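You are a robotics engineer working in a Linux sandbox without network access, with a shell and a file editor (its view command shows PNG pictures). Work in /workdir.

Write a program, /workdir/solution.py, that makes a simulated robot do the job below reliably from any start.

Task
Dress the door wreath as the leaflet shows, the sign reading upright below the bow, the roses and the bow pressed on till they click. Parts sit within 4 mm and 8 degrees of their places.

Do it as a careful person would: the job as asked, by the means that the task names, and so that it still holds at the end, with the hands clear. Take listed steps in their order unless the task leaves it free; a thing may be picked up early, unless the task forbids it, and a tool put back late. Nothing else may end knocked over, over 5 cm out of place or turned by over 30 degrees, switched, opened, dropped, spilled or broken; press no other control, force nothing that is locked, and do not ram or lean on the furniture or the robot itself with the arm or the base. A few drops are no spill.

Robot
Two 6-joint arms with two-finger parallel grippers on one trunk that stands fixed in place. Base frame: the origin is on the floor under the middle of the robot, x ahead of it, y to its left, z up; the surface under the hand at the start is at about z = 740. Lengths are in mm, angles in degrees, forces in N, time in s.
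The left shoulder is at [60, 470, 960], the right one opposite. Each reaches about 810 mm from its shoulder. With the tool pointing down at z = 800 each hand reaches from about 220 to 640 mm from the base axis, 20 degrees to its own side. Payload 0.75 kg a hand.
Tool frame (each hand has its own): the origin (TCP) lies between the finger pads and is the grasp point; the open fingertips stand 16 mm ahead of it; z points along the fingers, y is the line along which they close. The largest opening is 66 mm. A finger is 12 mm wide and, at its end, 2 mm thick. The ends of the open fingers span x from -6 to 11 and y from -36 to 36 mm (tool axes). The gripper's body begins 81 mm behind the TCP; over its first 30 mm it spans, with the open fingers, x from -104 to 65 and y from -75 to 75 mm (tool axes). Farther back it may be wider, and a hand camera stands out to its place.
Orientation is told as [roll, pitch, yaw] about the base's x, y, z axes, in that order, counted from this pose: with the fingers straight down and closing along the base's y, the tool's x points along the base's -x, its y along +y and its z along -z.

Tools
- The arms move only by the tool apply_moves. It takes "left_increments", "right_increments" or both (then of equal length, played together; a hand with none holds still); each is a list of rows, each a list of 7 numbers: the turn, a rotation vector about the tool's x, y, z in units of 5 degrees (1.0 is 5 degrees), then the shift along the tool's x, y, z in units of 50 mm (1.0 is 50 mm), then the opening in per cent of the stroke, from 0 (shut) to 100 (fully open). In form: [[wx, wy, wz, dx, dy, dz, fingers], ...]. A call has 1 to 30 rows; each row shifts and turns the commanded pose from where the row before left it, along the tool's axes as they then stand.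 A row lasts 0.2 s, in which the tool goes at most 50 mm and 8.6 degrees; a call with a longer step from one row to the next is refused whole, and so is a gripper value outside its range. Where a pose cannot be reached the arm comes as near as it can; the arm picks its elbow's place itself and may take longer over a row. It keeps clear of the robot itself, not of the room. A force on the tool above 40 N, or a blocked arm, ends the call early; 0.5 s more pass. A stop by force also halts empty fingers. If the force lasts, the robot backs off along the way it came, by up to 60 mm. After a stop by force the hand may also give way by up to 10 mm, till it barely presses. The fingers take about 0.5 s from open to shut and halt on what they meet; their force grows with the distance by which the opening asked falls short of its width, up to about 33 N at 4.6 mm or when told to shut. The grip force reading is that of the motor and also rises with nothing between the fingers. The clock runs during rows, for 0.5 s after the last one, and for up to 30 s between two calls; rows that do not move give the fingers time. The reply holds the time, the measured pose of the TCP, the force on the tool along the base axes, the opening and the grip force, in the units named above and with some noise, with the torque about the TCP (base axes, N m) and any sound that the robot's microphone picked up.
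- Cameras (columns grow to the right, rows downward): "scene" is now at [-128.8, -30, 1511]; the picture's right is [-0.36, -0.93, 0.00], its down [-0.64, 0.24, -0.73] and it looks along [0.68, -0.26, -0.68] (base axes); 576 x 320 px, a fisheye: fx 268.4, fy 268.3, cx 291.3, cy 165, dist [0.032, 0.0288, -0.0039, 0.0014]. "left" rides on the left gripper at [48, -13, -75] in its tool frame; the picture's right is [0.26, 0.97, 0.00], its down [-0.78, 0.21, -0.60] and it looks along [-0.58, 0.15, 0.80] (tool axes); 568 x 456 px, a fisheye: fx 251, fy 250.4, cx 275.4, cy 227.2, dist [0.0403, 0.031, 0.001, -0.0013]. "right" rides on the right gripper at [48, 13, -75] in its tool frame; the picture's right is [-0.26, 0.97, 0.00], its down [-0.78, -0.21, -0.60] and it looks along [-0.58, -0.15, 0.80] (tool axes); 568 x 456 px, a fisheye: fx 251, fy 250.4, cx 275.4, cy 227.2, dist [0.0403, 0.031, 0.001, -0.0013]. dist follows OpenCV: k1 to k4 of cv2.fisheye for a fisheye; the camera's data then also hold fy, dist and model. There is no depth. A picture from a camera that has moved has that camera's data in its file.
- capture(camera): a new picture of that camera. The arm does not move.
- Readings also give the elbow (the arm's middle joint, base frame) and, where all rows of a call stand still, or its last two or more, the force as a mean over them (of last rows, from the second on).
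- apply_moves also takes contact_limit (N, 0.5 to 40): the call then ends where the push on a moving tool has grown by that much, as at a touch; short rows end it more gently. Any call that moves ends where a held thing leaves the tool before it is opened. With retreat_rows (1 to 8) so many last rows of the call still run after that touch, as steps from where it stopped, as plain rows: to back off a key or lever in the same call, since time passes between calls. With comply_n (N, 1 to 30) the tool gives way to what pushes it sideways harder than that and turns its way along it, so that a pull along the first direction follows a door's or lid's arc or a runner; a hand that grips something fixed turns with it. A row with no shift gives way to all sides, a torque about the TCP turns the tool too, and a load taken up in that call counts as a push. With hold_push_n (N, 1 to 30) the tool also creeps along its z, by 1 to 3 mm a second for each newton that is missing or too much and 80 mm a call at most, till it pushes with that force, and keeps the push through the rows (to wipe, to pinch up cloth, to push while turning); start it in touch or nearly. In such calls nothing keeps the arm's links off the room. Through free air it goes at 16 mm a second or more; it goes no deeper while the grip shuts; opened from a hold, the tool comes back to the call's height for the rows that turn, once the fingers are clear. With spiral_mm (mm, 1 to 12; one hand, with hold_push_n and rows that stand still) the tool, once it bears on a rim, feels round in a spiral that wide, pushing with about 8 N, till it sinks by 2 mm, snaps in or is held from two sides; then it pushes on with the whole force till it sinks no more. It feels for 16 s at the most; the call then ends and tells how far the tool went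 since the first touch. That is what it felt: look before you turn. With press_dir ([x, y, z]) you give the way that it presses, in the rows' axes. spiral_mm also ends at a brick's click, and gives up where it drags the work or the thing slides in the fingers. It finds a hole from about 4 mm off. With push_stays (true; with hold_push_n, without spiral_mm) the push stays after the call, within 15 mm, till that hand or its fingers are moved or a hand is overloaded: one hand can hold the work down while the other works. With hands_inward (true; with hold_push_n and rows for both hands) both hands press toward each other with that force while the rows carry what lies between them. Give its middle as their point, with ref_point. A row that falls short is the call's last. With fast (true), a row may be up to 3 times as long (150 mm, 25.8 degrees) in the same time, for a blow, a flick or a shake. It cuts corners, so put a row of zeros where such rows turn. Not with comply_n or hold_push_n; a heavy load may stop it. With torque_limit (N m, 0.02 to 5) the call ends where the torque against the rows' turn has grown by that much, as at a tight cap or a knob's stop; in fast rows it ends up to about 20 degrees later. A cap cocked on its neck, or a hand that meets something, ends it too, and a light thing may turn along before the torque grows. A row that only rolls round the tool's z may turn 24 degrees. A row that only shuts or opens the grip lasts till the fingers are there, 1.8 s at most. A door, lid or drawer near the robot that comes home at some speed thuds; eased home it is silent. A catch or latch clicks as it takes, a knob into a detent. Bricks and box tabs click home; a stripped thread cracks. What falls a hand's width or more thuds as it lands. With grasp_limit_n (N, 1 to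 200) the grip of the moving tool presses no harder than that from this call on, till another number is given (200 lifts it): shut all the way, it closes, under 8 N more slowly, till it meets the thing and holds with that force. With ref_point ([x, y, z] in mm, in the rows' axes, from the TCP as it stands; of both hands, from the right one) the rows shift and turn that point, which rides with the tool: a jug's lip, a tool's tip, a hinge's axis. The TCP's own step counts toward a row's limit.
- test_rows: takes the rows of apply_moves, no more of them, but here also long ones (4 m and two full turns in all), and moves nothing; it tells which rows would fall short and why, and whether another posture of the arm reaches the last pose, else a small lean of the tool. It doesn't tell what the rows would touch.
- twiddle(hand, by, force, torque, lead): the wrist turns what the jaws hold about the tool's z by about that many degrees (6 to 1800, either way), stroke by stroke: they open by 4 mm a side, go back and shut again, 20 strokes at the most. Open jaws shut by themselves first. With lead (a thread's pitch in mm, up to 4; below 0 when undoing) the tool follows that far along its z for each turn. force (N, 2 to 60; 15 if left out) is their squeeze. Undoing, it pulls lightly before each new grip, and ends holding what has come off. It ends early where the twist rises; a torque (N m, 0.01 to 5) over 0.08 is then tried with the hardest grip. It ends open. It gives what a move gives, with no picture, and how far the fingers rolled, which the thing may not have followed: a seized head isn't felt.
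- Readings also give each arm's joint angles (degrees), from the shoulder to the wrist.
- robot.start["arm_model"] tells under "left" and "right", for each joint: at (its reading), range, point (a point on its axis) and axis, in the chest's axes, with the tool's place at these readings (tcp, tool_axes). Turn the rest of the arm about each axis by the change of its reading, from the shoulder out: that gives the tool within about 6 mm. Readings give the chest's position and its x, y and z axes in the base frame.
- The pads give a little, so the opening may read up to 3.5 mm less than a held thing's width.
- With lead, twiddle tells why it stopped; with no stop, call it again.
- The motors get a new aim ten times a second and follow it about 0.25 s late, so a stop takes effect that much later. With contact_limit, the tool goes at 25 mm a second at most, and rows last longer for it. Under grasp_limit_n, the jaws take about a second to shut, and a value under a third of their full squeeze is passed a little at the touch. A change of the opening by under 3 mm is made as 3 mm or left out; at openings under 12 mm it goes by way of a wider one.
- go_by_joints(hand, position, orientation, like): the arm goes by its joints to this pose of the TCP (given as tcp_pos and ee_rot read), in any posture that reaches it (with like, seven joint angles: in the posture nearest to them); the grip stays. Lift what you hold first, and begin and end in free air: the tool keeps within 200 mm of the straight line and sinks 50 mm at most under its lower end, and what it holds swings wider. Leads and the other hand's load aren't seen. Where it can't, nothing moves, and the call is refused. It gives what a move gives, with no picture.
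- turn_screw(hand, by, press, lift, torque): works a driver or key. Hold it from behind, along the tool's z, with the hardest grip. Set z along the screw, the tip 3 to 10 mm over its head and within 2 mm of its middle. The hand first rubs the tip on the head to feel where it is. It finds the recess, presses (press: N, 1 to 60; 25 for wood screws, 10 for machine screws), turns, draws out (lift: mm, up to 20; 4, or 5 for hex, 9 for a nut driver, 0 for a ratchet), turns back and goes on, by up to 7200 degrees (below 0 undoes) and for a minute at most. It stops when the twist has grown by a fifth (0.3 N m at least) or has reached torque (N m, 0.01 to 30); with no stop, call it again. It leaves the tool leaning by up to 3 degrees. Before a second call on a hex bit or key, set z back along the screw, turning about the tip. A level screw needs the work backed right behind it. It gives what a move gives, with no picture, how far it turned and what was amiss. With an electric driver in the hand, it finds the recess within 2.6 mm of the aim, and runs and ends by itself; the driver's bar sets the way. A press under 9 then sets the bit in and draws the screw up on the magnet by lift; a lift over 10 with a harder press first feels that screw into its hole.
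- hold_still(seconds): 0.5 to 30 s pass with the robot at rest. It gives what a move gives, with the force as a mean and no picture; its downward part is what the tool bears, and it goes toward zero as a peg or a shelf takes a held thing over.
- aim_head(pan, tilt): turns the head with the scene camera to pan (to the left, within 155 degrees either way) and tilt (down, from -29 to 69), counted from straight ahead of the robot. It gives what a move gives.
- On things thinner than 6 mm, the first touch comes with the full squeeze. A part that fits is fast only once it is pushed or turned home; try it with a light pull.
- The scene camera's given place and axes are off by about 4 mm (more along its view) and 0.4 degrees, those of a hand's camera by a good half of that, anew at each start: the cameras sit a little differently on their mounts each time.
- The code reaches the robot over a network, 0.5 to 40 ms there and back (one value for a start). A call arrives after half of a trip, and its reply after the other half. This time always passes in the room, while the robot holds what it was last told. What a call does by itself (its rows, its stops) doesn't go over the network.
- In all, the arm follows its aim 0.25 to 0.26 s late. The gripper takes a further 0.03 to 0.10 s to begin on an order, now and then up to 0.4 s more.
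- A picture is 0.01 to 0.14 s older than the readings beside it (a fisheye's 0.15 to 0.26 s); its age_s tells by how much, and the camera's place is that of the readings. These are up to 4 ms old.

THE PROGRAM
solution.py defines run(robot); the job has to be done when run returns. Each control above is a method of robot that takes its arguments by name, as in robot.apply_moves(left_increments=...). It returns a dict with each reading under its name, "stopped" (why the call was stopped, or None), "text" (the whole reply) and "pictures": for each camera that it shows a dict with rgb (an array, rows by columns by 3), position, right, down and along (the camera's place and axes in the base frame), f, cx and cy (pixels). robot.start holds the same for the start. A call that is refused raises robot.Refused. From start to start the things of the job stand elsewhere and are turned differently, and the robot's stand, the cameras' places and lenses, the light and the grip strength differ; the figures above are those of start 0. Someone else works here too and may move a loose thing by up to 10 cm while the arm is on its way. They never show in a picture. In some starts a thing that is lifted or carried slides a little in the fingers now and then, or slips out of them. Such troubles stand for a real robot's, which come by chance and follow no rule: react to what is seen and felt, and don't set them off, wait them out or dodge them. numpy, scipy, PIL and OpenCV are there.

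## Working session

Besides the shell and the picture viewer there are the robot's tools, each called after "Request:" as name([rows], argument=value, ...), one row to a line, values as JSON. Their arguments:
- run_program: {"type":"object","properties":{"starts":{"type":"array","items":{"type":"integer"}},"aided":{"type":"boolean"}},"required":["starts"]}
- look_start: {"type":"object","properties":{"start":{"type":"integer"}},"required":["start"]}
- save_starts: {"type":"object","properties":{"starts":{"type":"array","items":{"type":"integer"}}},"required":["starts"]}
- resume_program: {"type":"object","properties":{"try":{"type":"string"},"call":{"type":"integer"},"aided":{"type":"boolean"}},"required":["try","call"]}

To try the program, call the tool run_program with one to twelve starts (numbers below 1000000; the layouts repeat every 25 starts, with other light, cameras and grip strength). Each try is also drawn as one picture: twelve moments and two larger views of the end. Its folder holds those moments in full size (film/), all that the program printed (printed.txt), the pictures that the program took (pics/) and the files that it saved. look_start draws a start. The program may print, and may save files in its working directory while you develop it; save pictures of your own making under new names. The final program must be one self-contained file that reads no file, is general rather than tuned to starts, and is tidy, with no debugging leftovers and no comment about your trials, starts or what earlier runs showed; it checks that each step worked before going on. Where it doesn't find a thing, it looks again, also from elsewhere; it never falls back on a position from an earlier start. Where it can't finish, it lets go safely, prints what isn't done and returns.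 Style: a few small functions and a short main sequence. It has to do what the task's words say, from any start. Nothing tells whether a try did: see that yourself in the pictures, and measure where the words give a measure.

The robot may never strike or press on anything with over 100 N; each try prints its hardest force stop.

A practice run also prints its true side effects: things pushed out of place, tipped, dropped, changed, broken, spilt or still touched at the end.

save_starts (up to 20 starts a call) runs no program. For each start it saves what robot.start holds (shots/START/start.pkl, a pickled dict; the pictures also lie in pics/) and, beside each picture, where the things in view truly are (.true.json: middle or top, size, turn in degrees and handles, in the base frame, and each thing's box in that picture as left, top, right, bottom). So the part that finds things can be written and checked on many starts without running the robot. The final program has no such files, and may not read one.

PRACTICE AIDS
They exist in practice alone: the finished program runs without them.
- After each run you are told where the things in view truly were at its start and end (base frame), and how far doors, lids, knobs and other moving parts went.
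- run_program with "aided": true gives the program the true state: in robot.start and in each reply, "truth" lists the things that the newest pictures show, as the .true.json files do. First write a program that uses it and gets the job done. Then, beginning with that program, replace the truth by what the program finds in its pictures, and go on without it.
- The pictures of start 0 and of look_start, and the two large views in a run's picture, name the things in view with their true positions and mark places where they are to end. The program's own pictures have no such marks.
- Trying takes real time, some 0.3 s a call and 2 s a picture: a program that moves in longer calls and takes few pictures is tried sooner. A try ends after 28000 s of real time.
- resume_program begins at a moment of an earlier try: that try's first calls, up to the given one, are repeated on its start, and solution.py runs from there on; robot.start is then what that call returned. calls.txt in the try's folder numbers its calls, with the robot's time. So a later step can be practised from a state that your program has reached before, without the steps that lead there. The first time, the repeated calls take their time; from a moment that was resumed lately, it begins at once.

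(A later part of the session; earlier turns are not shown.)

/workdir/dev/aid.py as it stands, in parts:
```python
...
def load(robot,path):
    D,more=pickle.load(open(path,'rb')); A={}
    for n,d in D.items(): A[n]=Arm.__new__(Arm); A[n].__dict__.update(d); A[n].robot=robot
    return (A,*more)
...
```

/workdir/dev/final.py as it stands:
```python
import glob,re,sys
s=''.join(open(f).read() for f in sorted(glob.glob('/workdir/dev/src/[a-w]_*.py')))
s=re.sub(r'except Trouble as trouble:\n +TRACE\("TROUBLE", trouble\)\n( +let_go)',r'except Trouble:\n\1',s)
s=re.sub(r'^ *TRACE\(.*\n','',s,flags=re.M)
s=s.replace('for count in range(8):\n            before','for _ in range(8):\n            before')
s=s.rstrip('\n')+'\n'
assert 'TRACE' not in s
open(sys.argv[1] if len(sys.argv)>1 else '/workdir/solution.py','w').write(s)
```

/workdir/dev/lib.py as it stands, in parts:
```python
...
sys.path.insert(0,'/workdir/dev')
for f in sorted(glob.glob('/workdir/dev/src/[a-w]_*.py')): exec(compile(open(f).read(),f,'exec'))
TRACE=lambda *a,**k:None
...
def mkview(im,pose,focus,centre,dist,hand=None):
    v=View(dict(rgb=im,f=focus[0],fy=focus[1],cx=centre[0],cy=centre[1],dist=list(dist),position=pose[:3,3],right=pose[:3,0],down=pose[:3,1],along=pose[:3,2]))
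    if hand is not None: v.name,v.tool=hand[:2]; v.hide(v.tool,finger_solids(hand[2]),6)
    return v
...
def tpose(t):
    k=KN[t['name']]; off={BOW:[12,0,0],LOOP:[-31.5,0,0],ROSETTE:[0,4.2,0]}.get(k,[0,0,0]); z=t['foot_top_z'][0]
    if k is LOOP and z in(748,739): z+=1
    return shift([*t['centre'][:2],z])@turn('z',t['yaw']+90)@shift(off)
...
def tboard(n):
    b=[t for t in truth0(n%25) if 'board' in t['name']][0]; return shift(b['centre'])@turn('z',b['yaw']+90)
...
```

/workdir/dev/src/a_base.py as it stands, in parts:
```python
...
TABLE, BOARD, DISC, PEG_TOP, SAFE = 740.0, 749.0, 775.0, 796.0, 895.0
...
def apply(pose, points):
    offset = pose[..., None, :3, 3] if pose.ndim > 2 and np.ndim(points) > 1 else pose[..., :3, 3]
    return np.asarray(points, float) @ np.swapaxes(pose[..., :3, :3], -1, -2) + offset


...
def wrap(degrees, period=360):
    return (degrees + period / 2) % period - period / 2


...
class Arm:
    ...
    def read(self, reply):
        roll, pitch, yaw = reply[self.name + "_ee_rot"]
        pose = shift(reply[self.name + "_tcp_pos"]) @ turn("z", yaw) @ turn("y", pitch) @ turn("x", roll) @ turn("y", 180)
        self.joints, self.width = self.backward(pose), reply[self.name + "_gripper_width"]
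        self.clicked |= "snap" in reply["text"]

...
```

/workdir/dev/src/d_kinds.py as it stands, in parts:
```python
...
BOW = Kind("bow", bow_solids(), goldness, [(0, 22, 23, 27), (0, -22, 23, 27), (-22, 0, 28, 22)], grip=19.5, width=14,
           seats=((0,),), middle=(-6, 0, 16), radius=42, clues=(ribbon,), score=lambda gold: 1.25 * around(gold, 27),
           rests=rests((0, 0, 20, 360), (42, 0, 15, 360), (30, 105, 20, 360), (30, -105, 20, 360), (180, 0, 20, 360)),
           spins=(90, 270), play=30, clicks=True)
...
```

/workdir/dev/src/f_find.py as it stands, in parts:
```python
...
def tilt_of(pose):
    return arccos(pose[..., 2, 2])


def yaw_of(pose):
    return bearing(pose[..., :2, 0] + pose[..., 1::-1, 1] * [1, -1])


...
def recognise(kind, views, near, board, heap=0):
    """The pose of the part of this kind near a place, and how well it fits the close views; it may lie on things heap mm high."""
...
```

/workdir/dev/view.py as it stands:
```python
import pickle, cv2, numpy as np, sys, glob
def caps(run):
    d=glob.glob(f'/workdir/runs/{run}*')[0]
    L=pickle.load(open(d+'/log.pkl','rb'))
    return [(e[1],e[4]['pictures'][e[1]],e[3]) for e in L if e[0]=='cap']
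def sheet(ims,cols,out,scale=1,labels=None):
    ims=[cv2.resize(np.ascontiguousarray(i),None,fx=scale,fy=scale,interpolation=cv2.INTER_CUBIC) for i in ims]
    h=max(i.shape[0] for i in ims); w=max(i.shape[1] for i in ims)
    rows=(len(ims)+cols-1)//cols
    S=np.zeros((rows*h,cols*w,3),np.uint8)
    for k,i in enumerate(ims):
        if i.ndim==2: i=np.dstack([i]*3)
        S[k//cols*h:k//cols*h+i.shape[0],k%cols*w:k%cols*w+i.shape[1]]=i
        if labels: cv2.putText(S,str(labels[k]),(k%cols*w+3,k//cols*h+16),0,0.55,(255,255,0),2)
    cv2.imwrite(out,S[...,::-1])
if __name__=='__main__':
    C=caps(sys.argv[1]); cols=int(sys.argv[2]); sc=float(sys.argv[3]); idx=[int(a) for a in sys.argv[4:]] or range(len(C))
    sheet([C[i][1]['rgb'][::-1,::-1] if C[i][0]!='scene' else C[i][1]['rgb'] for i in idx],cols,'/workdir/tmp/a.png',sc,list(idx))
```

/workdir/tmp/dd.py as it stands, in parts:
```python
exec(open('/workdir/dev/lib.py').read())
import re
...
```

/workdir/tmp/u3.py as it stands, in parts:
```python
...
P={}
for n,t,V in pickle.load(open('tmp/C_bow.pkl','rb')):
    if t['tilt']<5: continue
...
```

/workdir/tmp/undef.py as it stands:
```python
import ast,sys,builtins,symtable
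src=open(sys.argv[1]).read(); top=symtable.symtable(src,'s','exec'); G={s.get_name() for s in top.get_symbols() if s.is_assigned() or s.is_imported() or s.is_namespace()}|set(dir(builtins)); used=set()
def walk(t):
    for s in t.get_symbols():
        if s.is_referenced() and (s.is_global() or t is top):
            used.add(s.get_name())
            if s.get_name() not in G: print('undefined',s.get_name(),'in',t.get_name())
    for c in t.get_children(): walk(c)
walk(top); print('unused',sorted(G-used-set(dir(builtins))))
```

View /workdir/tmp/a.png

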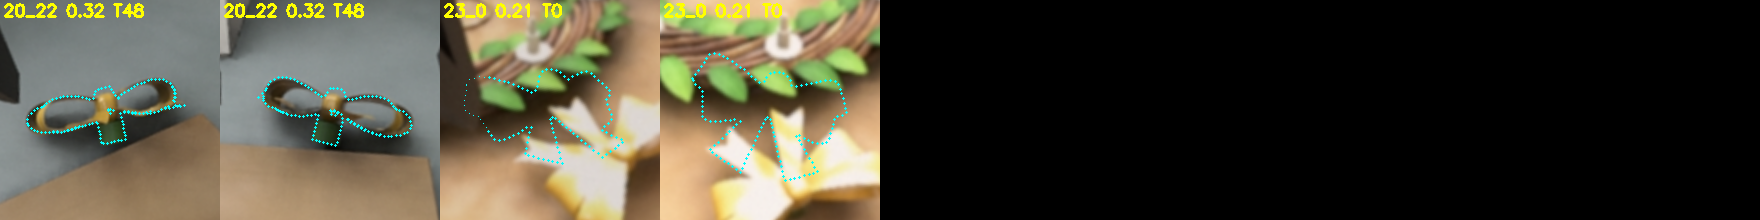

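```bash
cd /workdir; cat > tmp/f4.py <<'EOF'
import sys
src=open('/workdir/dev/lib.py').read()
if len(sys.argv)>1: src=src.replace('/workdir/dev/src/',sys.argv[1]+'/')
exec(src)
rng=np.random.default_rng(1)
for n,t,V in pickle.load(open('tmp/C_bow.pkl','rb')):
  if n in ('23_0','20_22'):
    k=BOW; V=[mkview(*p) for p in V]; P=tpose(t)
    for i in range(4):
        near=apply(P,k.middle) if t['tilt']<5 else np.array(t['centre'],float); near=near+rng.normal(0,7,3); near[2]=BOARD+k.middle[2]-2
        Q,s=recognise(k,V,near,tboard(int(n.split("_")[1]))); print(n,round(s,2),(Q-P)[:3,3].round(),round(tilt_of(Q)),round(wrap(yaw_of(Q)-yaw_of(P))),flush=True)
EOF
(python3 tmp/f4.py /workdir/old/src_050 > tmp/o1.txt 2>&1 &); python3 tmp/f4.py; sleep 5; cat tmp/o1.txt; diff old/src_050/f_find.py dev/src/f_find.py
```

```text
20_22 0.33 [-13.   5.  19.] 52 1
20_22 0.32 [-13.   4.  19.] 52 1
20_22 0.32 [-12.   5.  19.] 52 1
20_22 0.32 [-13.   5.  19.] 52 1
23_0 0.49 [-5.  6.  1.] 0 0
23_0 0.49 [-5.  6.  1.] 0 0
23_0 0.49 [-5.  6.  1.] 0 0
23_0 0.49 [-5.  6.  1.] 0 0
23_0 0.5 [-7.  3.  0.] 1 1
23_0 0.23 [27.  9.  5.] 1 58
23_0 0.5 [-7.  3.  0.] 1 1
23_0 0.21 [42. 43.  9.] 22 -173
20_22 0.32 [-13.   5.  19.] 52 1
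20_22 0.32 [-13.   4.  19.] 52 2
20_22 0.32 [-13.   5.  19.] 52 1
20_22 0.32 [-13.   5.  19.] 52 1
23_0 0.49 [-5.  6.  1.] 0 0
23_0 0.49 [-5.  6.  1.] 0 0
23_0 0.49 [-5.  6.  1.] 0 0
23_0 0.49 [-5.  6.  1.] 0 0
23_0 0.5 [-7.  3.  0.] 1 1
23_0 0.5 [-7.  3.  0.] 1 1
23_0 0.5 [-7.  3.  0.] 1 1
23_0 0.27 [29. 36. 30.] 166 106
61,62c61,62
< def unlikeliness(kind, pose, views, board):
<     """What counts against a pose: that it is tipped, sunk into the table or afloat, or upside down with no green stem showing."""
---
> def unlikeliness(kind, pose, views, board, heap):
>     """What counts against a pose: that it is tipped, sunk into the table or afloat, or overturned with no green stem showing."""
64,65c64,66
<     stem = overhead(views, apply(pose, lathe([(5, 1)], 8))[None], greenness).mean() if tilt_of(pose) > 120 else 0.4
<     return 0.03 * (tilt_of(pose) > 25) + 0.15 * ramp(abs((points[:, 2] - floor(board, points)).min()), 8, 23) + 0.2 * (0.4 - stem)
---
>     stem = overhead(views, apply(pose, lathe([(5, 1)], 8))[None], greenness).mean() if tilt_of(pose) > 75 else 0.4
>     afloat = abs((points[:, 2] - floor(board, points)).min() - heap / 2) - heap / 2
>     return 0.03 * (tilt_of(pose) > 25) + 0.15 * ramp(afloat, 8, 23) + 0.2 * (0.4 - stem)
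76,79c77,81
< def recognise(kind, views, near, board):
<     """The pose of the part of this kind near a place, and how well it fits the close views."""
<     levels = [grid(near + rise * UP, 2 * kind.radius + 30) for rise in (-9, -3, 3, 9, 17, 25)]
<     middle, clue = best(peak(places, kind.score(*overhead(views, places, *kind.clues)) - ramp(norm(places - near), 20, 120))
---
> def recognise(kind, views, near, board, heap=0):
>     """The pose of the part of this kind near a place, and how well it fits the close views; it may lie on things heap mm high."""
>     near = np.array([*near[:2], floor(board, near) + kind.middle[2]])
>     levels = [grid(near + rise * UP, 2 * kind.radius + 30) for rise in np.arange(-9, 26 + heap, 6)]
>     middle, clue = best(peak(places, kind.score(*overhead(views, places, *kind.clues)) - ramp(norm((places - near)[..., :2]), 20, 120))
84c86
<         pose, score = max(tries, key=lambda found: found[1] - unlikeliness(kind, found[0], views, board))
---
>         pose, score = max(tries, key=lambda found: found[1] - unlikeliness(kind, found[0], views, board, heap))
89c91,93
<     return right_way_up(views, pose) if kind is SIGN else pose, min(score - unlikeliness(kind, pose, views, board), clue)
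---
>     TRACE("recognise", score, clue, only=False)
>     score = min(score - max(unlikeliness(kind, pose, views, board, heap), 0), clue + 0.3 * ramp(tilt_of(pose), 10, 20))
>     return right_way_up(views, pose) if kind is SIGN else pose, score
```

```bash
cd /workdir; cp -r dev/src old/src_052; python3 dev/final.py; python3 tmp/undef.py solution.py; grep -n "traceback\|trouble\b" solution.py; wc solution.py; awk 'length>140' solution.py | wc -l
```

```text
unused ['run']
1221:    except Trouble as trouble:
1222:        print(f"Looking round failed: {trouble}.")
1663:        except Trouble as trouble:
1664:            amiss = str(trouble)
 1702 11115 83698 solution.py
1
```

Request:
run_program(starts=[100,101,102,103,104,105,106,107,108,109,110,111], aided=false)

```text
start 100: the program ran to its end; ended at 1947 s after 1427 calls; force stops 0; side effects: none; picture: runs/052_start100/film.png
truly, at the start (base frame, mm): vine ring middle [490.0, -70.0, 772.0], turned -90.0 degrees; leaf rosette middle [638.0, 267.0, 754.0], turned 117.0 degrees; leaf rosette middle [617.0, 141.0, 754.0], turned -65.0 degrees; leaf rosette middle [496.0, 292.0, 754.0], turned 13.0 degrees; leaf rosette middle [504.0, 144.0, 754.0], turned -15.0 degrees; welcome sign middle [380.0, 195.0, 761.0], turned -90.0 degrees; hanging loop middle [612.0, -270.0, 754.0], turned -90.0 degrees; red rose head middle [365.0, -260.0, 771.0], turned -90.0 degrees; red rose head middle [412.0, -381.0, 771.0], turned 167.0 degrees; red rose head middle [587.0, -456.0, 771.0], turned -92.0 degrees; red rose head middle [511.0, -537.0, 762.0], turned -33.0 degrees; white rose head middle [526.0, -352.0, 769.0], turned -52.0 degrees; white rose head middle [437.0, -257.0, 769.0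], turned -11.0 degrees; white rose head middle [399.0, -524.0, 760.0], turned 123.0 degrees; gold bow middle [665.0, -381.0, 763.0], turned 179.0 degrees; wreath board middle [495.0, -70.0, 749.0], turned -90.0 degrees
truly, at the end (base frame, mm): vine ring middle [412.0, -53.0, 772.0], turned -87.0 degrees; leaf rosette middle [482.0, 25.0, 780.0], turned 57.0 degrees; leaf rosette middle [487.0, -124.0, 780.0], turned -87.0 degrees; leaf rosette middle [342.0, 13.0, 780.0], turned -15.0 degrees; leaf rosette middle [346.0, -131.0, 780.0], turned -89.0 degrees; welcome sign middle [413.0, -52.0, 777.0], turned -87.0 degrees; hanging loop middle [544.0, -46.0, 779.0], turned -87.0 degrees; red rose head middle [479.0, 21.0, 808.0], turned 24.0 degrees; red rose head middle [338.0, 14.0, 808.0], turned -36.0 degrees; red rose head middle [486.0, -120.0, 808.0], turned -33.0 degrees; red rose head middle [345.0, -127.0, 808.0], turned 29.0 degrees; white rose head middle [312.0, -58.0, 807.0], turned 20.0 degrees; white rose head middle [407.0, 47.0, 807.0], turned 75.0 degrees; white rose head middle [417.0, -153.0, 807.0], turned 150.0 degrees; gold bow middle [500.0, -48.0, 800.0], turned -91.0 degrees; folded pink t-shirt middle [495.0, 475.0, 771.0], turned -89.0 degrees
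The wreath is dressed.

start 101: the program ran to its end; ended at 2427 s after 1788 calls; force stops 0; side effects: none; picture: runs/052_start101/film.png
truly, at the start (base frame, mm): vine ring middle [562.0, 23.0, 772.0], turned 4.0 degrees; leaf rosette middle [688.0, 371.0, 754.0], turned -157.0 degrees; leaf rosette middle [656.0, 239.0, 754.0], turned -65.0 degrees; leaf rosette middle [542.0, 359.0, 754.0], turned -40.0 degrees; leaf rosette middle [543.0, 241.0, 754.0], turned -15.0 degrees; welcome sign middle [419.0, 292.0, 761.0], turned -90.0 degrees; hanging loop middle [652.0, -173.0, 754.0], turned -90.0 degrees; red rose head middle [373.0, -3.0, 771.0], turned 155.0 degrees; red rose head middle [490.0, -248.0, 771.0], turned -90.0 degrees; red rose head middle [439.0, -428.0, 762.0], turned 168.0 degrees; red rose head middle [567.0, -266.0, 771.0], turned 92.0 degrees; white rose head middle [370.0, -236.0, 769.0], turned 0.0 degrees; white rose head middle [553.0, -152.0, 769.0], turned -96.0 degrees; white rose head middle [487.0, -333.0, 769.0], turned -90.0 degrees; gold bow middle [674.0, -387.0, 758.0], turned 64.0 degrees; wreath board middle [534.0, 27.0, 749.0], turned -90.0 degrees
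truly, at the end (base frame, mm): vine ring middle [414.0, -43.0, 773.0], turned -86.0 degrees; leaf rosette middle [476.0, 32.0, 781.0], turned -156.0 degrees; leaf rosette middle [486.0, -109.0, 781.0], turned -160.0 degrees; leaf rosette middle [339.0, 18.0, 781.0], turned -85.0 degrees; leaf rosette middle [353.0, -119.0, 781.0], turned -14.0 degrees; welcome sign middle [414.0, -42.0, 778.0], turned -85.0 degrees; red rose head middle [479.0, 33.0, 808.0], turned 144.0 degrees; red rose head middle [338.0, 23.0, 808.0], turned -9.0 degrees; red rose head middle [348.0, -118.0, 808.0], turned -147.0 degrees; red rose head middle [489.0, -108.0, 808.0], turned 90.0 degrees; white rose head middle [314.0, -50.0, 807.0], turned 80.0 degrees; white rose head middle [406.0, 57.0, 807.0], turned -144.0 degrees; white rose head middle [421.0, -142.0, 807.0], turned -100.0 degrees; gold bow middle [501.0, -35.0, 801.0], turned -89.0 degrees; folded pink t-shirt middle [545.0, 576.0, 771.0], turned -89.0 degrees; folded pink t-shirt middle [555.0, 580.0, 750.0], turned -91.0 degrees
The wreath is dressed.

start 102: the program ran to its end; ended at 2148 s after 1555 calls; force stops 0; side effects: none; picture: runs/052_start102/film.png
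truly, at the start (base frame, mm): vine ring middle [490.0, -70.0, 772.0], turned -90.0 degrees; leaf rosette middle [632.0, 299.0, 754.0], turned 100.0 degrees; leaf rosette middle [617.0, 141.0, 754.0], turned -65.0 degrees; leaf rosette middle [502.0, 277.0, 754.0], turned -80.0 degrees; leaf rosette middle [504.0, 144.0, 754.0], turned -15.0 degrees; welcome sign middle [380.0, 195.0, 761.0], turned -90.0 degrees; hanging loop middle [612.0, -270.0, 754.0], turned -90.0 degrees; red rose head middle [365.0, -260.0, 771.0], turned -90.0 degrees; red rose head middle [450.0, -345.0, 771.0], turned -90.0 degrees; red rose head middle [322.0, -420.0, 771.0], turned -157.0 degrees; red rose head middle [566.0, -490.0, 759.0], turned 4.0 degrees; white rose head middle [534.0, -396.0, 769.0], turned 34.0 degrees; white rose head middle [463.0, -243.0, 769.0], turned -37.0 degrees; white rose head middle [393.0, -518.0, 760.0], turned -7.0 degrees; gold bow middle [724.0, -299.0, 754.0], turned 73.0 degrees; wreath board middle [495.0, -70.0, 749.0], turned -90.0 degrees
truly, at the end (base frame, mm): vine ring middle [414.0, -48.0, 772.0], turned -89.0 degrees; leaf rosette middle [485.0, 28.0, 780.0], turned 57.0 degrees; leaf rosette middle [486.0, -121.0, 780.0], turned -90.0 degrees; leaf rosette middle [342.0, 17.0, 780.0], turned -87.0 degrees; leaf rosette middle [345.0, -124.0, 780.0], turned -89.0 degrees; welcome sign middle [413.0, -47.0, 777.0], turned -89.0 degrees; hanging loop middle [546.0, -44.0, 779.0], turned -87.0 degrees; red rose head middle [483.0, 25.0, 808.0], turned -163.0 degrees; red rose head middle [342.0, 22.0, 808.0], turned -47.0 degrees; red rose head middle [486.0, -117.0, 808.0], turned 113.0 degrees; red rose head middle [345.0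, -120.0, 808.0], turned -139.0 degrees; white rose head middle [314.0, -50.0, 807.0], turned 88.0 degrees; white rose head middle [412.0, 52.0, 807.0], turned -104.0 degrees; white rose head middle [416.0, -148.0, 807.0], turned 19.0 degrees; gold bow middle [501.0, -46.0, 800.0], turned -88.0 degrees; folded pink t-shirt middle [495.0, 475.0, 771.0], turned -89.0 degrees
The wreath is dressed.

start 103: the program ran to its end; ended at 1935 s after 1427 calls; force stops 0; side effects: none; picture: runs/052_start103/film.png
truly, at the start (base frame, mm): vine ring middle [490.0, 80.0, 772.0], turned -90.0 degrees; leaf rosette middle [668.0, 433.0, 754.0], turned 80.0 degrees; leaf rosette middle [640.0, 305.0, 754.0], turned -126.0 degrees; leaf rosette middle [487.0, 436.0, 754.0], turned -106.0 degrees; leaf rosette middle [504.0, 294.0, 754.0], turned -15.0 degrees; welcome sign middle [380.0, 345.0, 761.0], turned -90.0 degrees; hanging loop middle [612.0, -120.0, 754.0], turned -90.0 degrees; red rose head middle [365.0, -110.0, 771.0], turned -90.0 degrees; red rose head middle [473.0, -193.0, 771.0], turned -21.0 degrees; red rose head middle [343.0, -231.0, 771.0], turned 87.0 degrees; red rose head middle [593.0, -405.0, 762.0], turned 6.0 degrees; white rose head middle [440.0, -417.0, 760.0], turned 34.0 degrees; white rose head middle [513.0, -99.0, 769.0], turned 55.0 degrees; white rose head middle [447.0, -280.0, 769.0], turned -90.0 degrees; gold bow middle [649.0, -258.0, 763.0], turned 45.0 degrees; wreath board middle [495.0, 80.0, 749.0], turned -90.0 degrees
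truly, at the end (base frame, mm): vine ring middle [425.0, 22.0, 772.0], turned -85.0 degrees; leaf rosette middle [492.0, 102.0, 780.0], turned 59.0 degrees; leaf rosette middle [498.0, -44.0, 780.0], turned -155.0 degrees; leaf rosette middle [345.0, 85.0, 780.0], turned -156.0 degrees; leaf rosette middle [364.0, -55.0, 780.0], turned -14.0 degrees; welcome sign middle [426.0, 22.0, 777.0], turned -85.0 degrees; hanging loop middle [556.0, 34.0, 779.0], turned -82.0 degrees; red rose head middle [490.0, 98.0, 808.0], turned -95.0 degrees; red rose head middle [349.0, 87.0, 808.0], turned 80.0 degrees; red rose head middle [501.0, -43.0, 808.0], turned 33.0 degrees; red rose head middle [360.0, -54.0, 808.0], turned 87.0 degrees; white rose head middle [433.0, -78.0, 807.0], turned 43.0 degrees; white rose head middle [417.0, 122.0, 807.0], turned 14.0 degrees; white rose head middle [325.0, 14.0, 807.0], turned -79.0 degrees; gold bow middle [512.0, 30.0, 800.0], turned -90.0 degrees; folded pink t-shirt middle [495.0, 625.0, 771.0], turned -89.0 degrees
The wreath is dressed.

start 104: the program ran to its end; ended at 2172 s after 1543 calls; force stops 0; side effects: none; picture: runs/052_start104/film.png
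truly, at the start (base frame, mm): vine ring middle [533.0, -64.0, 772.0], turned -91.0 degrees; leaf rosette middle [677.0, 284.0, 754.0], turned 16.0 degrees; leaf rosette middle [675.0, 131.0, 754.0], turned -63.0 degrees; leaf rosette middle [550.0, 268.0, 754.0], turned -41.0 degrees; leaf rosette middle [549.0, 149.0, 754.0], turned -16.0 degrees; welcome sign middle [426.0, 202.0, 761.0], turned -91.0 degrees; hanging loop middle [652.0, -266.0, 754.0], turned -91.0 degrees; red rose head middle [419.0, -252.0, 771.0], turned -145.0 degrees; red rose head middle [503.0, -523.0, 762.0], turned -49.0 degrees; red rose head middle [372.0, -431.0, 771.0], turned 92.0 degrees; red rose head middle [563.0, -363.0, 771.0], turned -5.0 degrees; white rose head middle [384.0, -365.0, 769.0], turned -3.0 degrees; white rose head middle [563.0, -274.0, 769.0], turned 49.0 degrees; white rose head middle [452.0, -423.0, 769.0], turned -166.0 degrees; gold bow middle [704.0, -458.0, 763.0], turned 64.0 degrees; wreath board middle [538.0, -65.0, 749.0], turned -91.0 degrees
truly, at the end (base frame, mm): vine ring middle [414.0, -100.0, 772.0], turned -84.0 degrees; leaf rosette middle [481.0, -24.0, 780.0], turned -11.0 degrees; leaf rosette middle [492.0, -167.0, 780.0], turned -85.0 degrees; leaf rosette middle [337.0, -42.0, 780.0], turned -84.0 degrees; leaf rosette middle [352.0, -182.0, 780.0], turned -84.0 degrees; welcome sign middle [415.0, -100.0, 777.0], turned -84.0 degrees; hanging loop middle [546.0, -86.0, 779.0], turned -83.0 degrees; red rose head middle [477.0, -22.0, 808.0], turned -39.0 degrees; red rose head middle [351.0, -178.0, 808.0], turned 6.0 degrees; red rose head middle [492.0, -163.0, 808.0], turned -128.0 degrees; red rose head middle [337.0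, -37.0, 808.0], turned -1.0 degrees; white rose head middle [315.0, -110.0, 807.0], turned 66.0 degrees; white rose head middle [404.0, -1.0, 807.0], turned 14.0 degrees; white rose head middle [425.0, -200.0, 807.0], turned -151.0 degrees; gold bow middle [501.0, -91.0, 800.0], turned -85.0 degrees; folded pink t-shirt middle [545.0, 475.0, 771.0], turned -89.0 degrees
The wreath is dressed.

start 105: the program ran to its end; ended at 2118 s after 1528 calls; force stops 0; side effects: none; picture: runs/052_start105/film.png
truly, at the start (base frame, mm): vine ring middle [413.0, 27.0, 772.0], turned -95.0 degrees; leaf rosette middle [656.0, 193.0, 754.0], turned 3.0 degrees; leaf rosette middle [617.0, -11.0, 754.0], turned -100.0 degrees; leaf rosette middle [503.0, 362.0, 754.0], turned -40.0 degrees; leaf rosette middle [504.0, 244.0, 754.0], turned -15.0 degrees; welcome sign middle [380.0, 295.0, 761.0], turned -90.0 degrees; hanging loop middle [609.0, -132.0, 754.0], turned -71.0 degrees; red rose head middle [365.0, -160.0, 771.0], turned -90.0 degrees; red rose head middle [460.0, -235.0, 771.0], turned 105.0 degrees; red rose head middle [324.0, -351.0, 771.0], turned 156.0 degrees; red rose head middle [583.0, -390.0, 759.0], turned 66.0 degrees; white rose head middle [365.0, -245.0, 769.0], turned -90.0 degrees; white rose head middle [496.0, -156.0, 769.0], turned 101.0 degrees; white rose head middle [416.0, -418.0, 760.0], turned 135.0 degrees; gold bow middle [621.0, -275.0, 763.0], turned -36.0 degrees; wreath board middle [495.0, 30.0, 749.0], turned -90.0 degrees
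truly, at the end (base frame, mm): vine ring middle [401.0, 29.0, 772.0], turned -95.0 degrees; leaf rosette middle [480.0, 97.0, 780.0], turned 48.0 degrees; leaf rosette middle [328.0, -38.0, 780.0], turned -23.0 degrees; leaf rosette middle [336.0, 100.0, 780.0], turned -96.0 degrees; leaf rosette middle [466.0, -51.0, 780.0], turned -92.0 degrees; welcome sign middle [401.0, 29.0, 777.0], turned -95.0 degrees; hanging loop middle [533.0, 20.0, 779.0], turned -91.0 degrees; red rose head middle [477.0, 93.0, 808.0], turned -22.0 degrees; red rose head middle [336.0, 105.0, 808.0], turned 78.0 degrees; red rose head middle [466.0, -48.0, 808.0], turned 54.0 degrees; red rose head middle [325.0, -36.0, 808.0], turned -86.0 degrees; white rose head middle [301.0, 37.0, 807.0], turned -56.0 degrees; white rose head middle [409.0, 128.0, 807.0], turned 160.0 degrees; white rose head middle [393.0, -71.0, 807.0], turned 131.0 degrees; gold bow middle [488.0, 22.0, 800.0], turned -98.0 degrees; folded pink t-shirt middle [495.0, 575.0, 771.0], turned -89.0 degrees
The wreath is dressed.

start 106: the program ran to its end; ended at 1961 s after 1404 calls; force stops 0; side effects: none; picture: runs/052_start106/film.png
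truly, at the start (base frame, mm): vine ring middle [440.0, 80.0, 772.0], turned -90.0 degrees; leaf rosette middle [565.0, 411.0, 754.0], turned -90.0 degrees; leaf rosette middle [591.0, 298.0, 754.0], turned 119.0 degrees; leaf rosette middle [453.0, 412.0, 754.0], turned -40.0 degrees; leaf rosette middle [454.0, 294.0, 754.0], turned -15.0 degrees; welcome sign middle [330.0, 345.0, 761.0], turned -90.0 degrees; hanging loop middle [562.0, -120.0, 754.0], turned -90.0 degrees; red rose head middle [619.0, -24.0, 771.0], turned 59.0 degrees; red rose head middle [400.0, -195.0, 771.0], turned -90.0 degrees; red rose head middle [301.0, -263.0, 771.0], turned 124.0 degrees; red rose head middle [541.0, -340.0, 759.0], turned -6.0 degrees; white rose head middle [286.0, -398.0, 760.0], turned 97.0 degrees; white rose head middle [463.0, -117.0, 769.0], turned 155.0 degrees; white rose head middle [395.0, -366.0, 760.0], turned -16.0 degrees; gold bow middle [667.0, -282.0, 754.0], turned -167.0 degrees; wreath board middle [445.0, 80.0, 749.0], turned -90.0 degrees
truly, at the end (base frame, mm): vine ring middle [369.0, 15.0, 772.0], turned -80.0 degrees; leaf rosette middle [424.0, 95.0, 780.0], turned -151.0 degrees; leaf rosette middle [448.0, -39.0, 780.0], turned 134.0 degrees; leaf rosette middle [289.0, 69.0, 780.0], turned -81.0 degrees; leaf rosette middle [312.0, -70.0, 780.0], turned -81.0 degrees; welcome sign middle [370.0, 16.0, 777.0], turned -80.0 degrees; hanging loop middle [500.0, 39.0, 779.0], turned -78.0 degrees; red rose head middle [427.0, 97.0, 808.0], turned 63.0 degrees; red rose head middle [288.0, 73.0, 808.0], turned 40.0 degrees; red rose head middle [451.0, -43.0, 808.0], turned 37.0 degrees; red rose head middle [312.0, -66.0, 808.0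], turned -158.0 degrees; white rose head middle [386.0, -83.0, 807.0], turned 99.0 degrees; white rose head middle [353.0, 114.0, 807.0], turned 127.0 degrees; white rose head middle [271.0, -1.0, 807.0], turned -167.0 degrees; gold bow middle [456.0, 31.0, 800.0], turned -85.0 degrees; folded pink t-shirt middle [445.0, 625.0, 771.0], turned -89.0 degrees
The wreath is dressed.

start 107: the program ran to its end; ended at 1998 s after 1420 calls; force stops 0; side effects: none; picture: runs/052_start107/film.png
truly, at the start (base frame, mm): vine ring middle [490.0, 30.0, 772.0], turned -90.0 degrees; leaf rosette middle [640.0, 388.0, 754.0], turned 120.0 degrees; leaf rosette middle [638.0, 245.0, 754.0], turned 99.0 degrees; leaf rosette middle [503.0, 362.0, 754.0], turned -40.0 degrees; leaf rosette middle [504.0, 244.0, 754.0], turned -15.0 degrees; welcome sign middle [380.0, 295.0, 761.0], turned -90.0 degrees; hanging loop middle [612.0, -170.0, 754.0], turned -90.0 degrees; red rose head middle [343.0, -170.0, 771.0], turned 90.0 degrees; red rose head middle [402.0, -406.0, 762.0], turned 89.0 degrees; red rose head middle [331.0, -318.0, 771.0], turned 75.0 degrees; red rose head middle [455.0, -228.0, 771.0], turned -13.0 degrees; white rose head middle [548.0, -330.0, 769.0], turned -108.0 degrees; white rose head middle [503.0, -138.0, 769.0], turned 54.0 degrees; white rose head middle [447.0, -330.0, 769.0], turned -90.0 degrees; gold bow middle [654.0, -273.0, 763.0], turned -58.0 degrees; wreath board middle [495.0, 30.0, 749.0], turned -90.0 degrees
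truly, at the end (base frame, mm): vine ring middle [418.0, 23.0, 772.0], turned -91.0 degrees; leaf rosette middle [492.0, 94.0, 780.0], turned 53.0 degrees; leaf rosette middle [489.0, -46.0, 780.0], turned 56.0 degrees; leaf rosette middle [349.0, 91.0, 780.0], turned -90.0 degrees; leaf rosette middle [349.0, -47.0, 780.0], turned -19.0 degrees; welcome sign middle [417.0, 23.0, 777.0], turned -91.0 degrees; hanging loop middle [550.0, 20.0, 779.0], turned -91.0 degrees; red rose head middle [490.0, 92.0, 808.0], turned -3.0 degrees; red rose head middle [345.0, -46.0, 808.0], turned 128.0 degrees; red rose head middle [486.0, -50.0, 808.0], turned 3.0 degrees; red rose head middle [349.0, 95.0, 808.0], turned -48.0 degrees; white rose head middle [415.0, -77.0, 807.0], turned -117.0 degrees; white rose head middle [420.0, 123.0, 807.0], turned 14.0 degrees; white rose head middle [318.0, 25.0, 807.0], turned -26.0 degrees; gold bow middle [505.0, 21.0, 800.0], turned -93.0 degrees; folded pink t-shirt middle [495.0, 575.0, 771.0], turned -89.0 degrees
The wreath is dressed.

start 108: the program ran to its end; ended at 2207 s after 1555 calls; force stops 0; side effects: none; picture: runs/052_start108/film.png
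truly, at the start (base frame, mm): vine ring middle [490.0, 38.0, 772.0], turned -87.0 degrees; leaf rosette middle [651.0, 393.0, 754.0], turned -180.0 degrees; leaf rosette middle [646.0, 262.0, 754.0], turned -2.0 degrees; leaf rosette middle [477.0, 391.0, 754.0], turned 81.0 degrees; leaf rosette middle [535.0, 283.0, 754.0], turned -178.0 degrees; welcome sign middle [368.0, 298.0, 761.0], turned -87.0 degrees; hanging loop middle [611.0, -139.0, 754.0], turned 125.0 degrees; red rose head middle [341.0, -150.0, 771.0], turned 173.0 degrees; red rose head middle [432.0, -421.0, 762.0], turned 161.0 degrees; red rose head middle [338.0, -474.0, 762.0], turned -106.0 degrees; red rose head middle [552.0, -274.0, 771.0], turned -88.0 degrees; white rose head middle [342.0, -256.0, 769.0], turned 67.0 degrees; white rose head middle [502.0, -168.0, 769.0], turned -21.0 degrees; white rose head middle [412.0, -242.0, 769.0], turned 92.0 degrees; gold bow middle [655.0, -304.0, 763.0], turned 74.0 degrees; wreath board middle [495.0, 38.0, 749.0], turned -87.0 degrees
truly, at the end (base frame, mm): vine ring middle [425.0, -17.0, 772.0], turned -88.0 degrees; leaf rosette middle [491.0, 60.0, 780.0], turned 129.0 degrees; leaf rosette middle [503.0, -86.0, 780.0], turned -16.0 degrees; leaf rosette middle [354.0, 54.0, 780.0], turned 57.0 degrees; leaf rosette middle [355.0, -87.0, 780.0], turned 128.0 degrees; welcome sign middle [426.0, -17.0, 777.0], turned -88.0 degrees; hanging loop middle [558.0, -13.0, 779.0], turned -89.0 degrees; red rose head middle [493.0, 56.0, 808.0], turned -118.0 degrees; red rose head middle [499.0, -85.0, 808.0], turned -71.0 degrees; red rose head middle [358.0, -91.0, 808.0], turned -81.0 degrees; red rose head middle [352.0, 50.0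, 808.0], turned -92.0 degrees; white rose head middle [429.0, -117.0, 807.0], turned 50.0 degrees; white rose head middle [421.0, 83.0, 807.0], turned 46.0 degrees; white rose head middle [325.0, -21.0, 807.0], turned -174.0 degrees; gold bow middle [513.0, -14.0, 800.0], turned -89.0 degrees; folded pink t-shirt middle [495.0, 575.0, 771.0], turned -89.0 degrees
The wreath is dressed.

start 109: the program ran to its end; ended at 1956 s after 1449 calls; force stops 0; side effects: none; picture: runs/052_start109/film.png
truly, at the start (base frame, mm): vine ring middle [490.0, -20.0, 772.0], turned -90.0 degrees; leaf rosette middle [730.0, 349.0, 745.0], turned 101.0 degrees; leaf rosette middle [617.0, 192.0, 754.0], turned -65.0 degrees; leaf rosette middle [485.0, 319.0, 754.0], turned -79.0 degrees; leaf rosette middle [504.0, 194.0, 754.0], turned -15.0 degrees; welcome sign middle [380.0, 245.0, 761.0], turned -90.0 degrees; hanging loop middle [612.0, -220.0, 754.0], turned -90.0 degrees; red rose head middle [365.0, -210.0, 771.0], turned -90.0 degrees; red rose head middle [408.0, -306.0, 771.0], turned -15.0 degrees; red rose head middle [365.0, -380.0, 771.0], turned -90.0 degrees; red rose head middle [531.0, -295.0, 771.0], turned -55.0 degrees; white rose head middle [537.0, -392.0, 769.0], turned -41.0 degrees; white rose head middle [436.0, -224.0, 769.0], turned 175.0 degrees; white rose head middle [438.0, -470.0, 760.0], turned 87.0 degrees; gold bow middle [708.0, -326.0, 754.0], turned -147.0 degrees; wreath board middle [495.0, -20.0, 749.0], turned -90.0 degrees
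truly, at the end (base frame, mm): vine ring middle [416.0, -19.0, 772.0], turned -90.0 degrees; leaf rosette middle [490.0, 55.0, 780.0], turned 52.0 degrees; leaf rosette middle [490.0, -92.0, 780.0], turned -18.0 degrees; leaf rosette middle [346.0, 48.0, 780.0], turned -91.0 degrees; leaf rosette middle [345.0, -94.0, 780.0], turned -88.0 degrees; welcome sign middle [416.0, -19.0, 777.0], turned -90.0 degrees; hanging loop middle [548.0, -20.0, 779.0], turned -90.0 degrees; red rose head middle [487.0, 51.0, 808.0], turned 176.0 degrees; red rose head middle [345.0, 52.0, 808.0], turned 75.0 degrees; red rose head middle [344.0, -89.0, 808.0], turned -58.0 degrees; red rose head middle [486.0, -90.0, 808.0], turned -61.0 degrees; white rose head middle [316.0, -19.0, 807.0], turned 69.0 degrees; white rose head middle [416.0, 81.0, 807.0], turned 125.0 degrees; white rose head middle [415.0, -119.0, 807.0], turned 98.0 degrees; gold bow middle [503.0, -20.0, 800.0], turned -89.0 degrees; folded pink t-shirt middle [495.0, 526.0, 771.0], turned -89.0 degrees
The wreath is dressed.

start 110: the program ran to its end; ended at 1831 s after 1337 calls; force stops 0; side effects: none; picture: runs/052_start110/film.png
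truly, at the start (base frame, mm): vine ring middle [490.0, -20.0, 772.0], turned -90.0 degrees; leaf rosette middle [667.0, 330.0, 754.0], turned -45.0 degrees; leaf rosette middle [617.0, 192.0, 754.0], turned -65.0 degrees; leaf rosette middle [525.0, 341.0, 754.0], turned 14.0 degrees; leaf rosette middle [504.0, 194.0, 754.0], turned -15.0 degrees; welcome sign middle [380.0, 245.0, 761.0], turned -90.0 degrees; hanging loop middle [612.0, -220.0, 754.0], turned -90.0 degrees; red rose head middle [325.0, -141.0, 771.0], turned -179.0 degrees; red rose head middle [372.0, -472.0, 762.0], turned -29.0 degrees; red rose head middle [365.0, -380.0, 771.0], turned -90.0 degrees; red rose head middle [539.0, -331.0, 771.0], turned -7.0 degrees; white rose head middle [343.0, -241.0, 769.0], turned -148.0 degrees; white rose head middle [514.0, -204.0, 769.0], turned -173.0 degrees; white rose head middle [472.0, -472.0, 760.0], turned 89.0 degrees; gold bow middle [662.0, -395.0, 763.0], turned -99.0 degrees; wreath board middle [495.0, -20.0, 749.0], turned -90.0 degrees
truly, at the end (base frame, mm): vine ring middle [428.0, -23.0, 772.0], turned -88.0 degrees; leaf rosette middle [496.0, 46.0, 780.0], turned -88.0 degrees; leaf rosette middle [497.0, -92.0, 780.0], turned -161.0 degrees; leaf rosette middle [358.0, 44.0, 780.0], turned -17.0 degrees; leaf rosette middle [359.0, -100.0, 780.0], turned -88.0 degrees; welcome sign middle [428.0, -24.0, 777.0], turned -88.0 degrees; hanging loop middle [560.0, -20.0, 780.0], turned -89.0 degrees; red rose head middle [496.0, 50.0, 808.0], turned 11.0 degrees; red rose head middle [359.0, -96.0, 808.0], turned 23.0 degrees; red rose head middle [501.0, -92.0, 808.0], turned 30.0 degrees; red rose head middle [354.0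, 45.0, 808.0], turned -12.0 degrees; white rose head middle [328.0, -27.0, 807.0], turned -121.0 degrees; white rose head middle [424.0, 77.0, 807.0], turned -106.0 degrees; white rose head middle [431.0, -123.0, 807.0], turned 106.0 degrees; gold bow middle [515.0, -20.0, 800.0], turned -90.0 degrees; folded pink t-shirt middle [495.0, 526.0, 771.0], turned -89.0 degrees
The wreath is dressed.

start 111: the program ran to its end; ended at 1979 s after 1431 calls; force stops 0; side effects: none; picture: runs/052_start111/film.png
truly, at the start (base frame, mm): vine ring middle [448.0, -31.0, 772.0], turned -89.0 degrees; leaf rosette middle [630.0, 233.0, 754.0], turned -149.0 degrees; leaf rosette middle [644.0, 74.0, 754.0], turned 40.0 degrees; leaf rosette middle [481.0, 344.0, 754.0], turned 70.0 degrees; leaf rosette middle [504.0, 194.0, 754.0], turned -15.0 degrees; welcome sign middle [380.0, 245.0, 761.0], turned -90.0 degrees; hanging loop middle [612.0, -220.0, 754.0], turned -90.0 degrees; red rose head middle [386.0, -208.0, 771.0], turned -177.0 degrees; red rose head middle [410.0, -471.0, 762.0], turned 15.0 degrees; red rose head middle [295.0, -411.0, 759.0], turned 160.0 degrees; red rose head middle [573.0, -490.0, 762.0], turned -12.0 degrees; white rose head middle [456.0, -284.0, 769.0], turned -130.0 degrees; white rose head middle [473.0, -209.0, 769.0], turned 93.0 degrees; white rose head middle [471.0, -372.0, 769.0], turned -90.0 degrees; gold bow middle [764.0, -366.0, 754.0], turned 23.0 degrees; wreath board middle [495.0, -20.0, 749.0], turned -90.0 degrees
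truly, at the end (base frame, mm): vine ring middle [428.0, -10.0, 772.0], turned -87.0 degrees; leaf rosette middle [499.0, -78.0, 780.0], turned -159.0 degrees; leaf rosette middle [358.0, 56.0, 780.0], turned -14.0 degrees; leaf rosette middle [493.0, 68.0, 780.0], turned 130.0 degrees; leaf rosette middle [365.0, -84.0, 780.0], turned -15.0 degrees; welcome sign middle [429.0, -9.0, 777.0], turned -87.0 degrees; hanging loop middle [561.0, -3.0, 779.0], turned -87.0 degrees; red rose head middle [495.0, 64.0, 808.0], turned 88.0 degrees; red rose head middle [502.0, -77.0, 808.0], turned 150.0 degrees; red rose head middle [354.0, 57.0, 808.0], turned 82.0 degrees; red rose head middle [361.0, -84.0, 808.0], turned 63.0 degrees; white rose head middle [328.0, -15.0, 807.0], turned -53.0 degrees; white rose head middle [423.0, 90.0, 807.0], turned -175.0 degrees; white rose head middle [433.0, -110.0, 807.0], turned -91.0 degrees; gold bow middle [516.0, -5.0, 800.0], turned -88.0 degrees; folded pink t-shirt middle [495.0, 525.0, 771.0], turned -89.0 degrees
The wreath is dressed.
```

```bash
cd /workdir; cp solution.py old/solution_052.py; cat tmp/fin.py; ls runs/052_start101 runs/052_start101/film; python3 tmp/fin.py 52
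```

```text
import sys,glob,pickle,re,numpy as np
def wrap(d,p=360): return (d+p/2)%p-p/2
for d in sorted(glob.glob(f'/workdir/runs/{int(sys.argv[1]):03d}_start*')):
    N=open(d+'/notes.txt').read().split('\n')
    def ang(l): return float(re.search(r'\] ([-\d.]+) ([-\d.]+) ringerr|\] ([-\d.]+) ([-\d.]+) #',l[8:]).group(0).split()[2])
    lo=[ang(l) for l in N if '] check hanging' in l]; ro=[ang(l) for l in N if '] check leaf' in l]; bo=[ang(l) for l in N if '] check bow' in l]
    th=[l.split('take hold ')[1][:4] for l in N if 'take hold' in l]
    print(d.split('start')[1],'loop',lo,'ros',ro[-4:],'max',max(map(abs,ro)),'bow',bo,th)
runs/052_start101:
calls.txt
film
film.png
pics
printed.txt
solution.py

runs/052_start101/film:
00_0s.png
01_71s.png
02_117s.png
03_235s.png
04_377s.png
05_643s.png
06_792s.png
07_1086s.png
08_1340s.png
09_1825s.png
10_2130s.png
11_2427s.pngTraceback (most recent call last):
  File "/workdir/tmp/fin.py", line 4, in <module>
    N=open(d+'/notes.txt').read().split('\n')
      ~~~~^^^^^^^^^^^^^^^^
FileNotFoundError: [Errno 2] No such file or directory: '/workdir/runs/052_start100/notes.txt'
```

View /workdir/runs/052_start101/film.png

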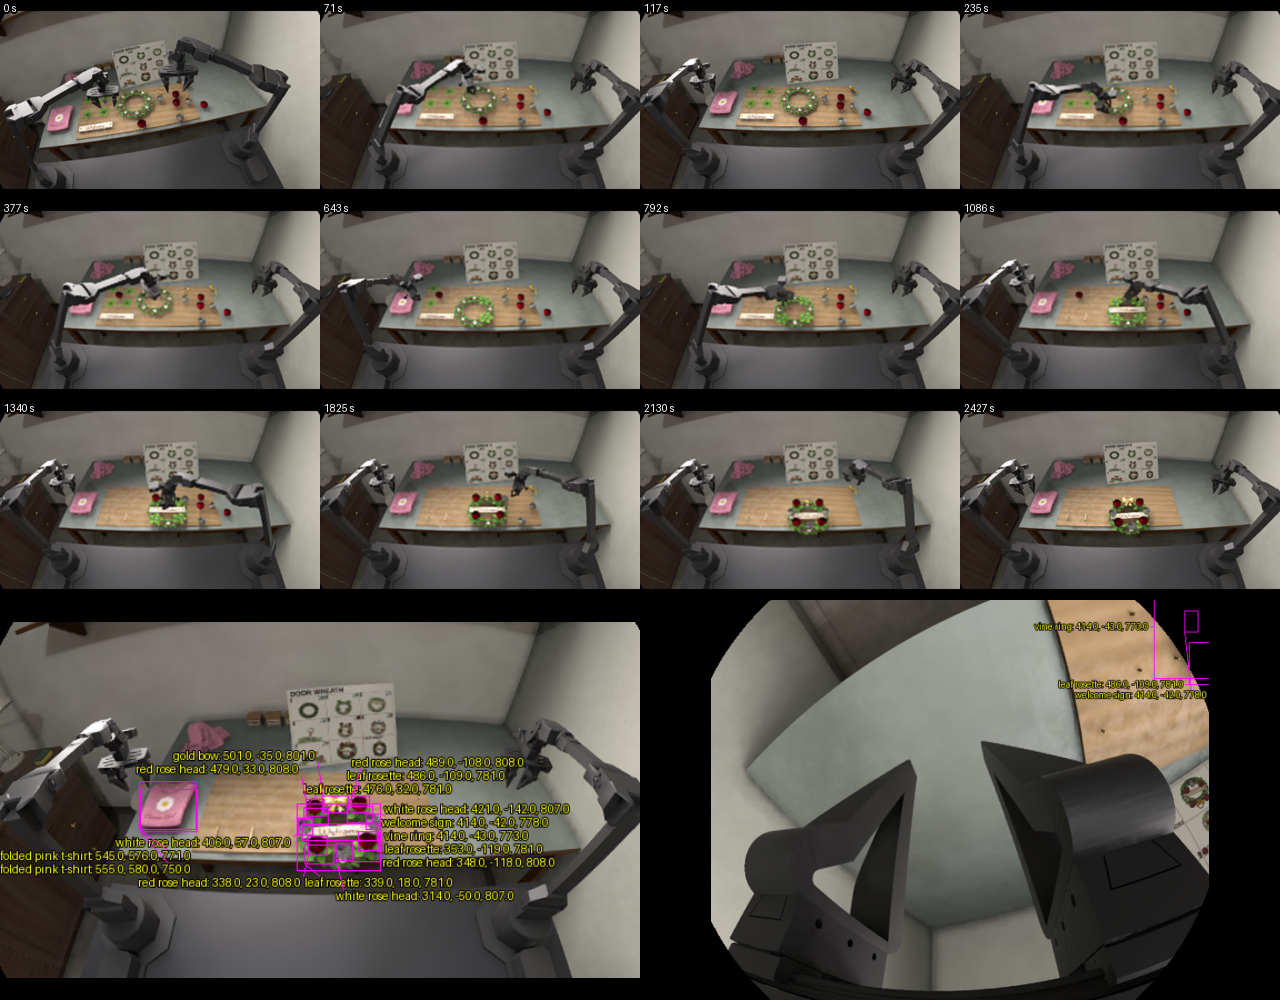

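```bash
cd /workdir; ls runs/052_start101/pics | tail -40 | tr '\n' ' '; tail -5 runs/052_start101/calls.txt; cat dev/show.py | head -30
```

```text
894_right.json 894_right.png 911_right.json 911_right.png 915_right.json 915_right.png 918_right.json 918_right.png 922_left.json 922_left.png 925_left.json 925_left.png 928_left.json 928_left.png 931_left.json 931_left.png 934_left.json 934_left.png 937_left.json 937_left.png 941_left.json 941_left.png 947_left.json 947_left.png 952_left.json 952_left.png 957_left.json 957_left.png 962_left.json 962_left.png 966_left.json 966_left.png 972_left.json 972_left.png 978_left.json 978_left.png 982_left.json 982_left.png 985_left.json 985_left.png 1784 2418.1 s apply_moves
1785 2420.6 s apply_moves
1786 2421.3 s apply_moves
1787 2421.3 s capture
1788 2427.1 s apply_moves
import sys,cv2,glob,numpy as np
sys.path.insert(0,'/workdir/dev')
from view import sheet
ims=[]; d=None
for a in sys.argv[1:]:
    if '_' in a: r,s=a.split('_'); d=glob.glob(f'/workdir/runs/{int(r):03d}_start{s}')[0]; continue
    lo,*hi=a.split('-')
    for i in range(int(lo),int((hi or [lo])[0])+1):
        im=cv2.imread(f'{d}/draw/{i}.jpg')
        if im is not None: ims.append(im[...,::-1])
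sheet(ims,min(6,len(ims)),'/workdir/tmp/a.png')
```

```bash
cd /workdir; cat > tmp/endsheet.py <<'EOF'
# last close-ups of each start of a run: the view in which the ring's top is nearest the middle of the picture
import sys,glob,json,cv2,numpy as np,os
sys.path.insert(0,'/workdir/dev')
from view import sheet
ims=[];lab=[]
for d in sorted(glob.glob(f'/workdir/runs/{int(sys.argv[1]):03d}_start*')):
    if len(sys.argv)>3 and d.split('start')[1] not in sys.argv[3].split(','): continue
    P=sorted(glob.glob(d+'/pics/*.png'),key=lambda p:int(os.path.basename(p).split('_')[0]))
    for i in map(int,sys.argv[2].split(',')):
        ims.append(cv2.imread(P[-i])[...,::-1]); lab.append(d.split('start')[1]+' '+os.path.basename(P[-i]))
sheet(ims,4,'/workdir/tmp/a.png',float(sys.argv[4]) if len(sys.argv)>4 else .7,lab)
EOF
sed -n 1,25p dev/view.py; python3 tmp/endsheet.py 52 13,14,15,16 101 0.8
```

```text
import pickle, cv2, numpy as np, sys, glob
def caps(run):
    d=glob.glob(f'/workdir/runs/{run}*')[0]
    L=pickle.load(open(d+'/log.pkl','rb'))
    return [(e[1],e[4]['pictures'][e[1]],e[3]) for e in L if e[0]=='cap']
def sheet(ims,cols,out,scale=1,labels=None):
    ims=[cv2.resize(np.ascontiguousarray(i),None,fx=scale,fy=scale,interpolation=cv2.INTER_CUBIC) for i in ims]
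    h=max(i.shape[0] for i in ims); w=max(i.shape[1] for i in ims)
    rows=(len(ims)+cols-1)//cols
    S=np.zeros((rows*h,cols*w,3),np.uint8)
    for k,i in enumerate(ims):
        if i.ndim==2: i=np.dstack([i]*3)
        S[k//cols*h:k//cols*h+i.shape[0],k%cols*w:k%cols*w+i.shape[1]]=i
        if labels: cv2.putText(S,str(labels[k]),(k%cols*w+3,k//cols*h+16),0,0.55,(255,255,0),2)
    cv2.imwrite(out,S[...,::-1])
if __name__=='__main__':
    C=caps(sys.argv[1]); cols=int(sys.argv[2]); sc=float(sys.argv[3]); idx=[int(a) for a in sys.argv[4:]] or range(len(C))
    sheet([C[i][1]['rgb'][::-1,::-1] if C[i][0]!='scene' else C[i][1]['rgb'] for i in idx],cols,'/workdir/tmp/a.png',sc,list(idx))
```

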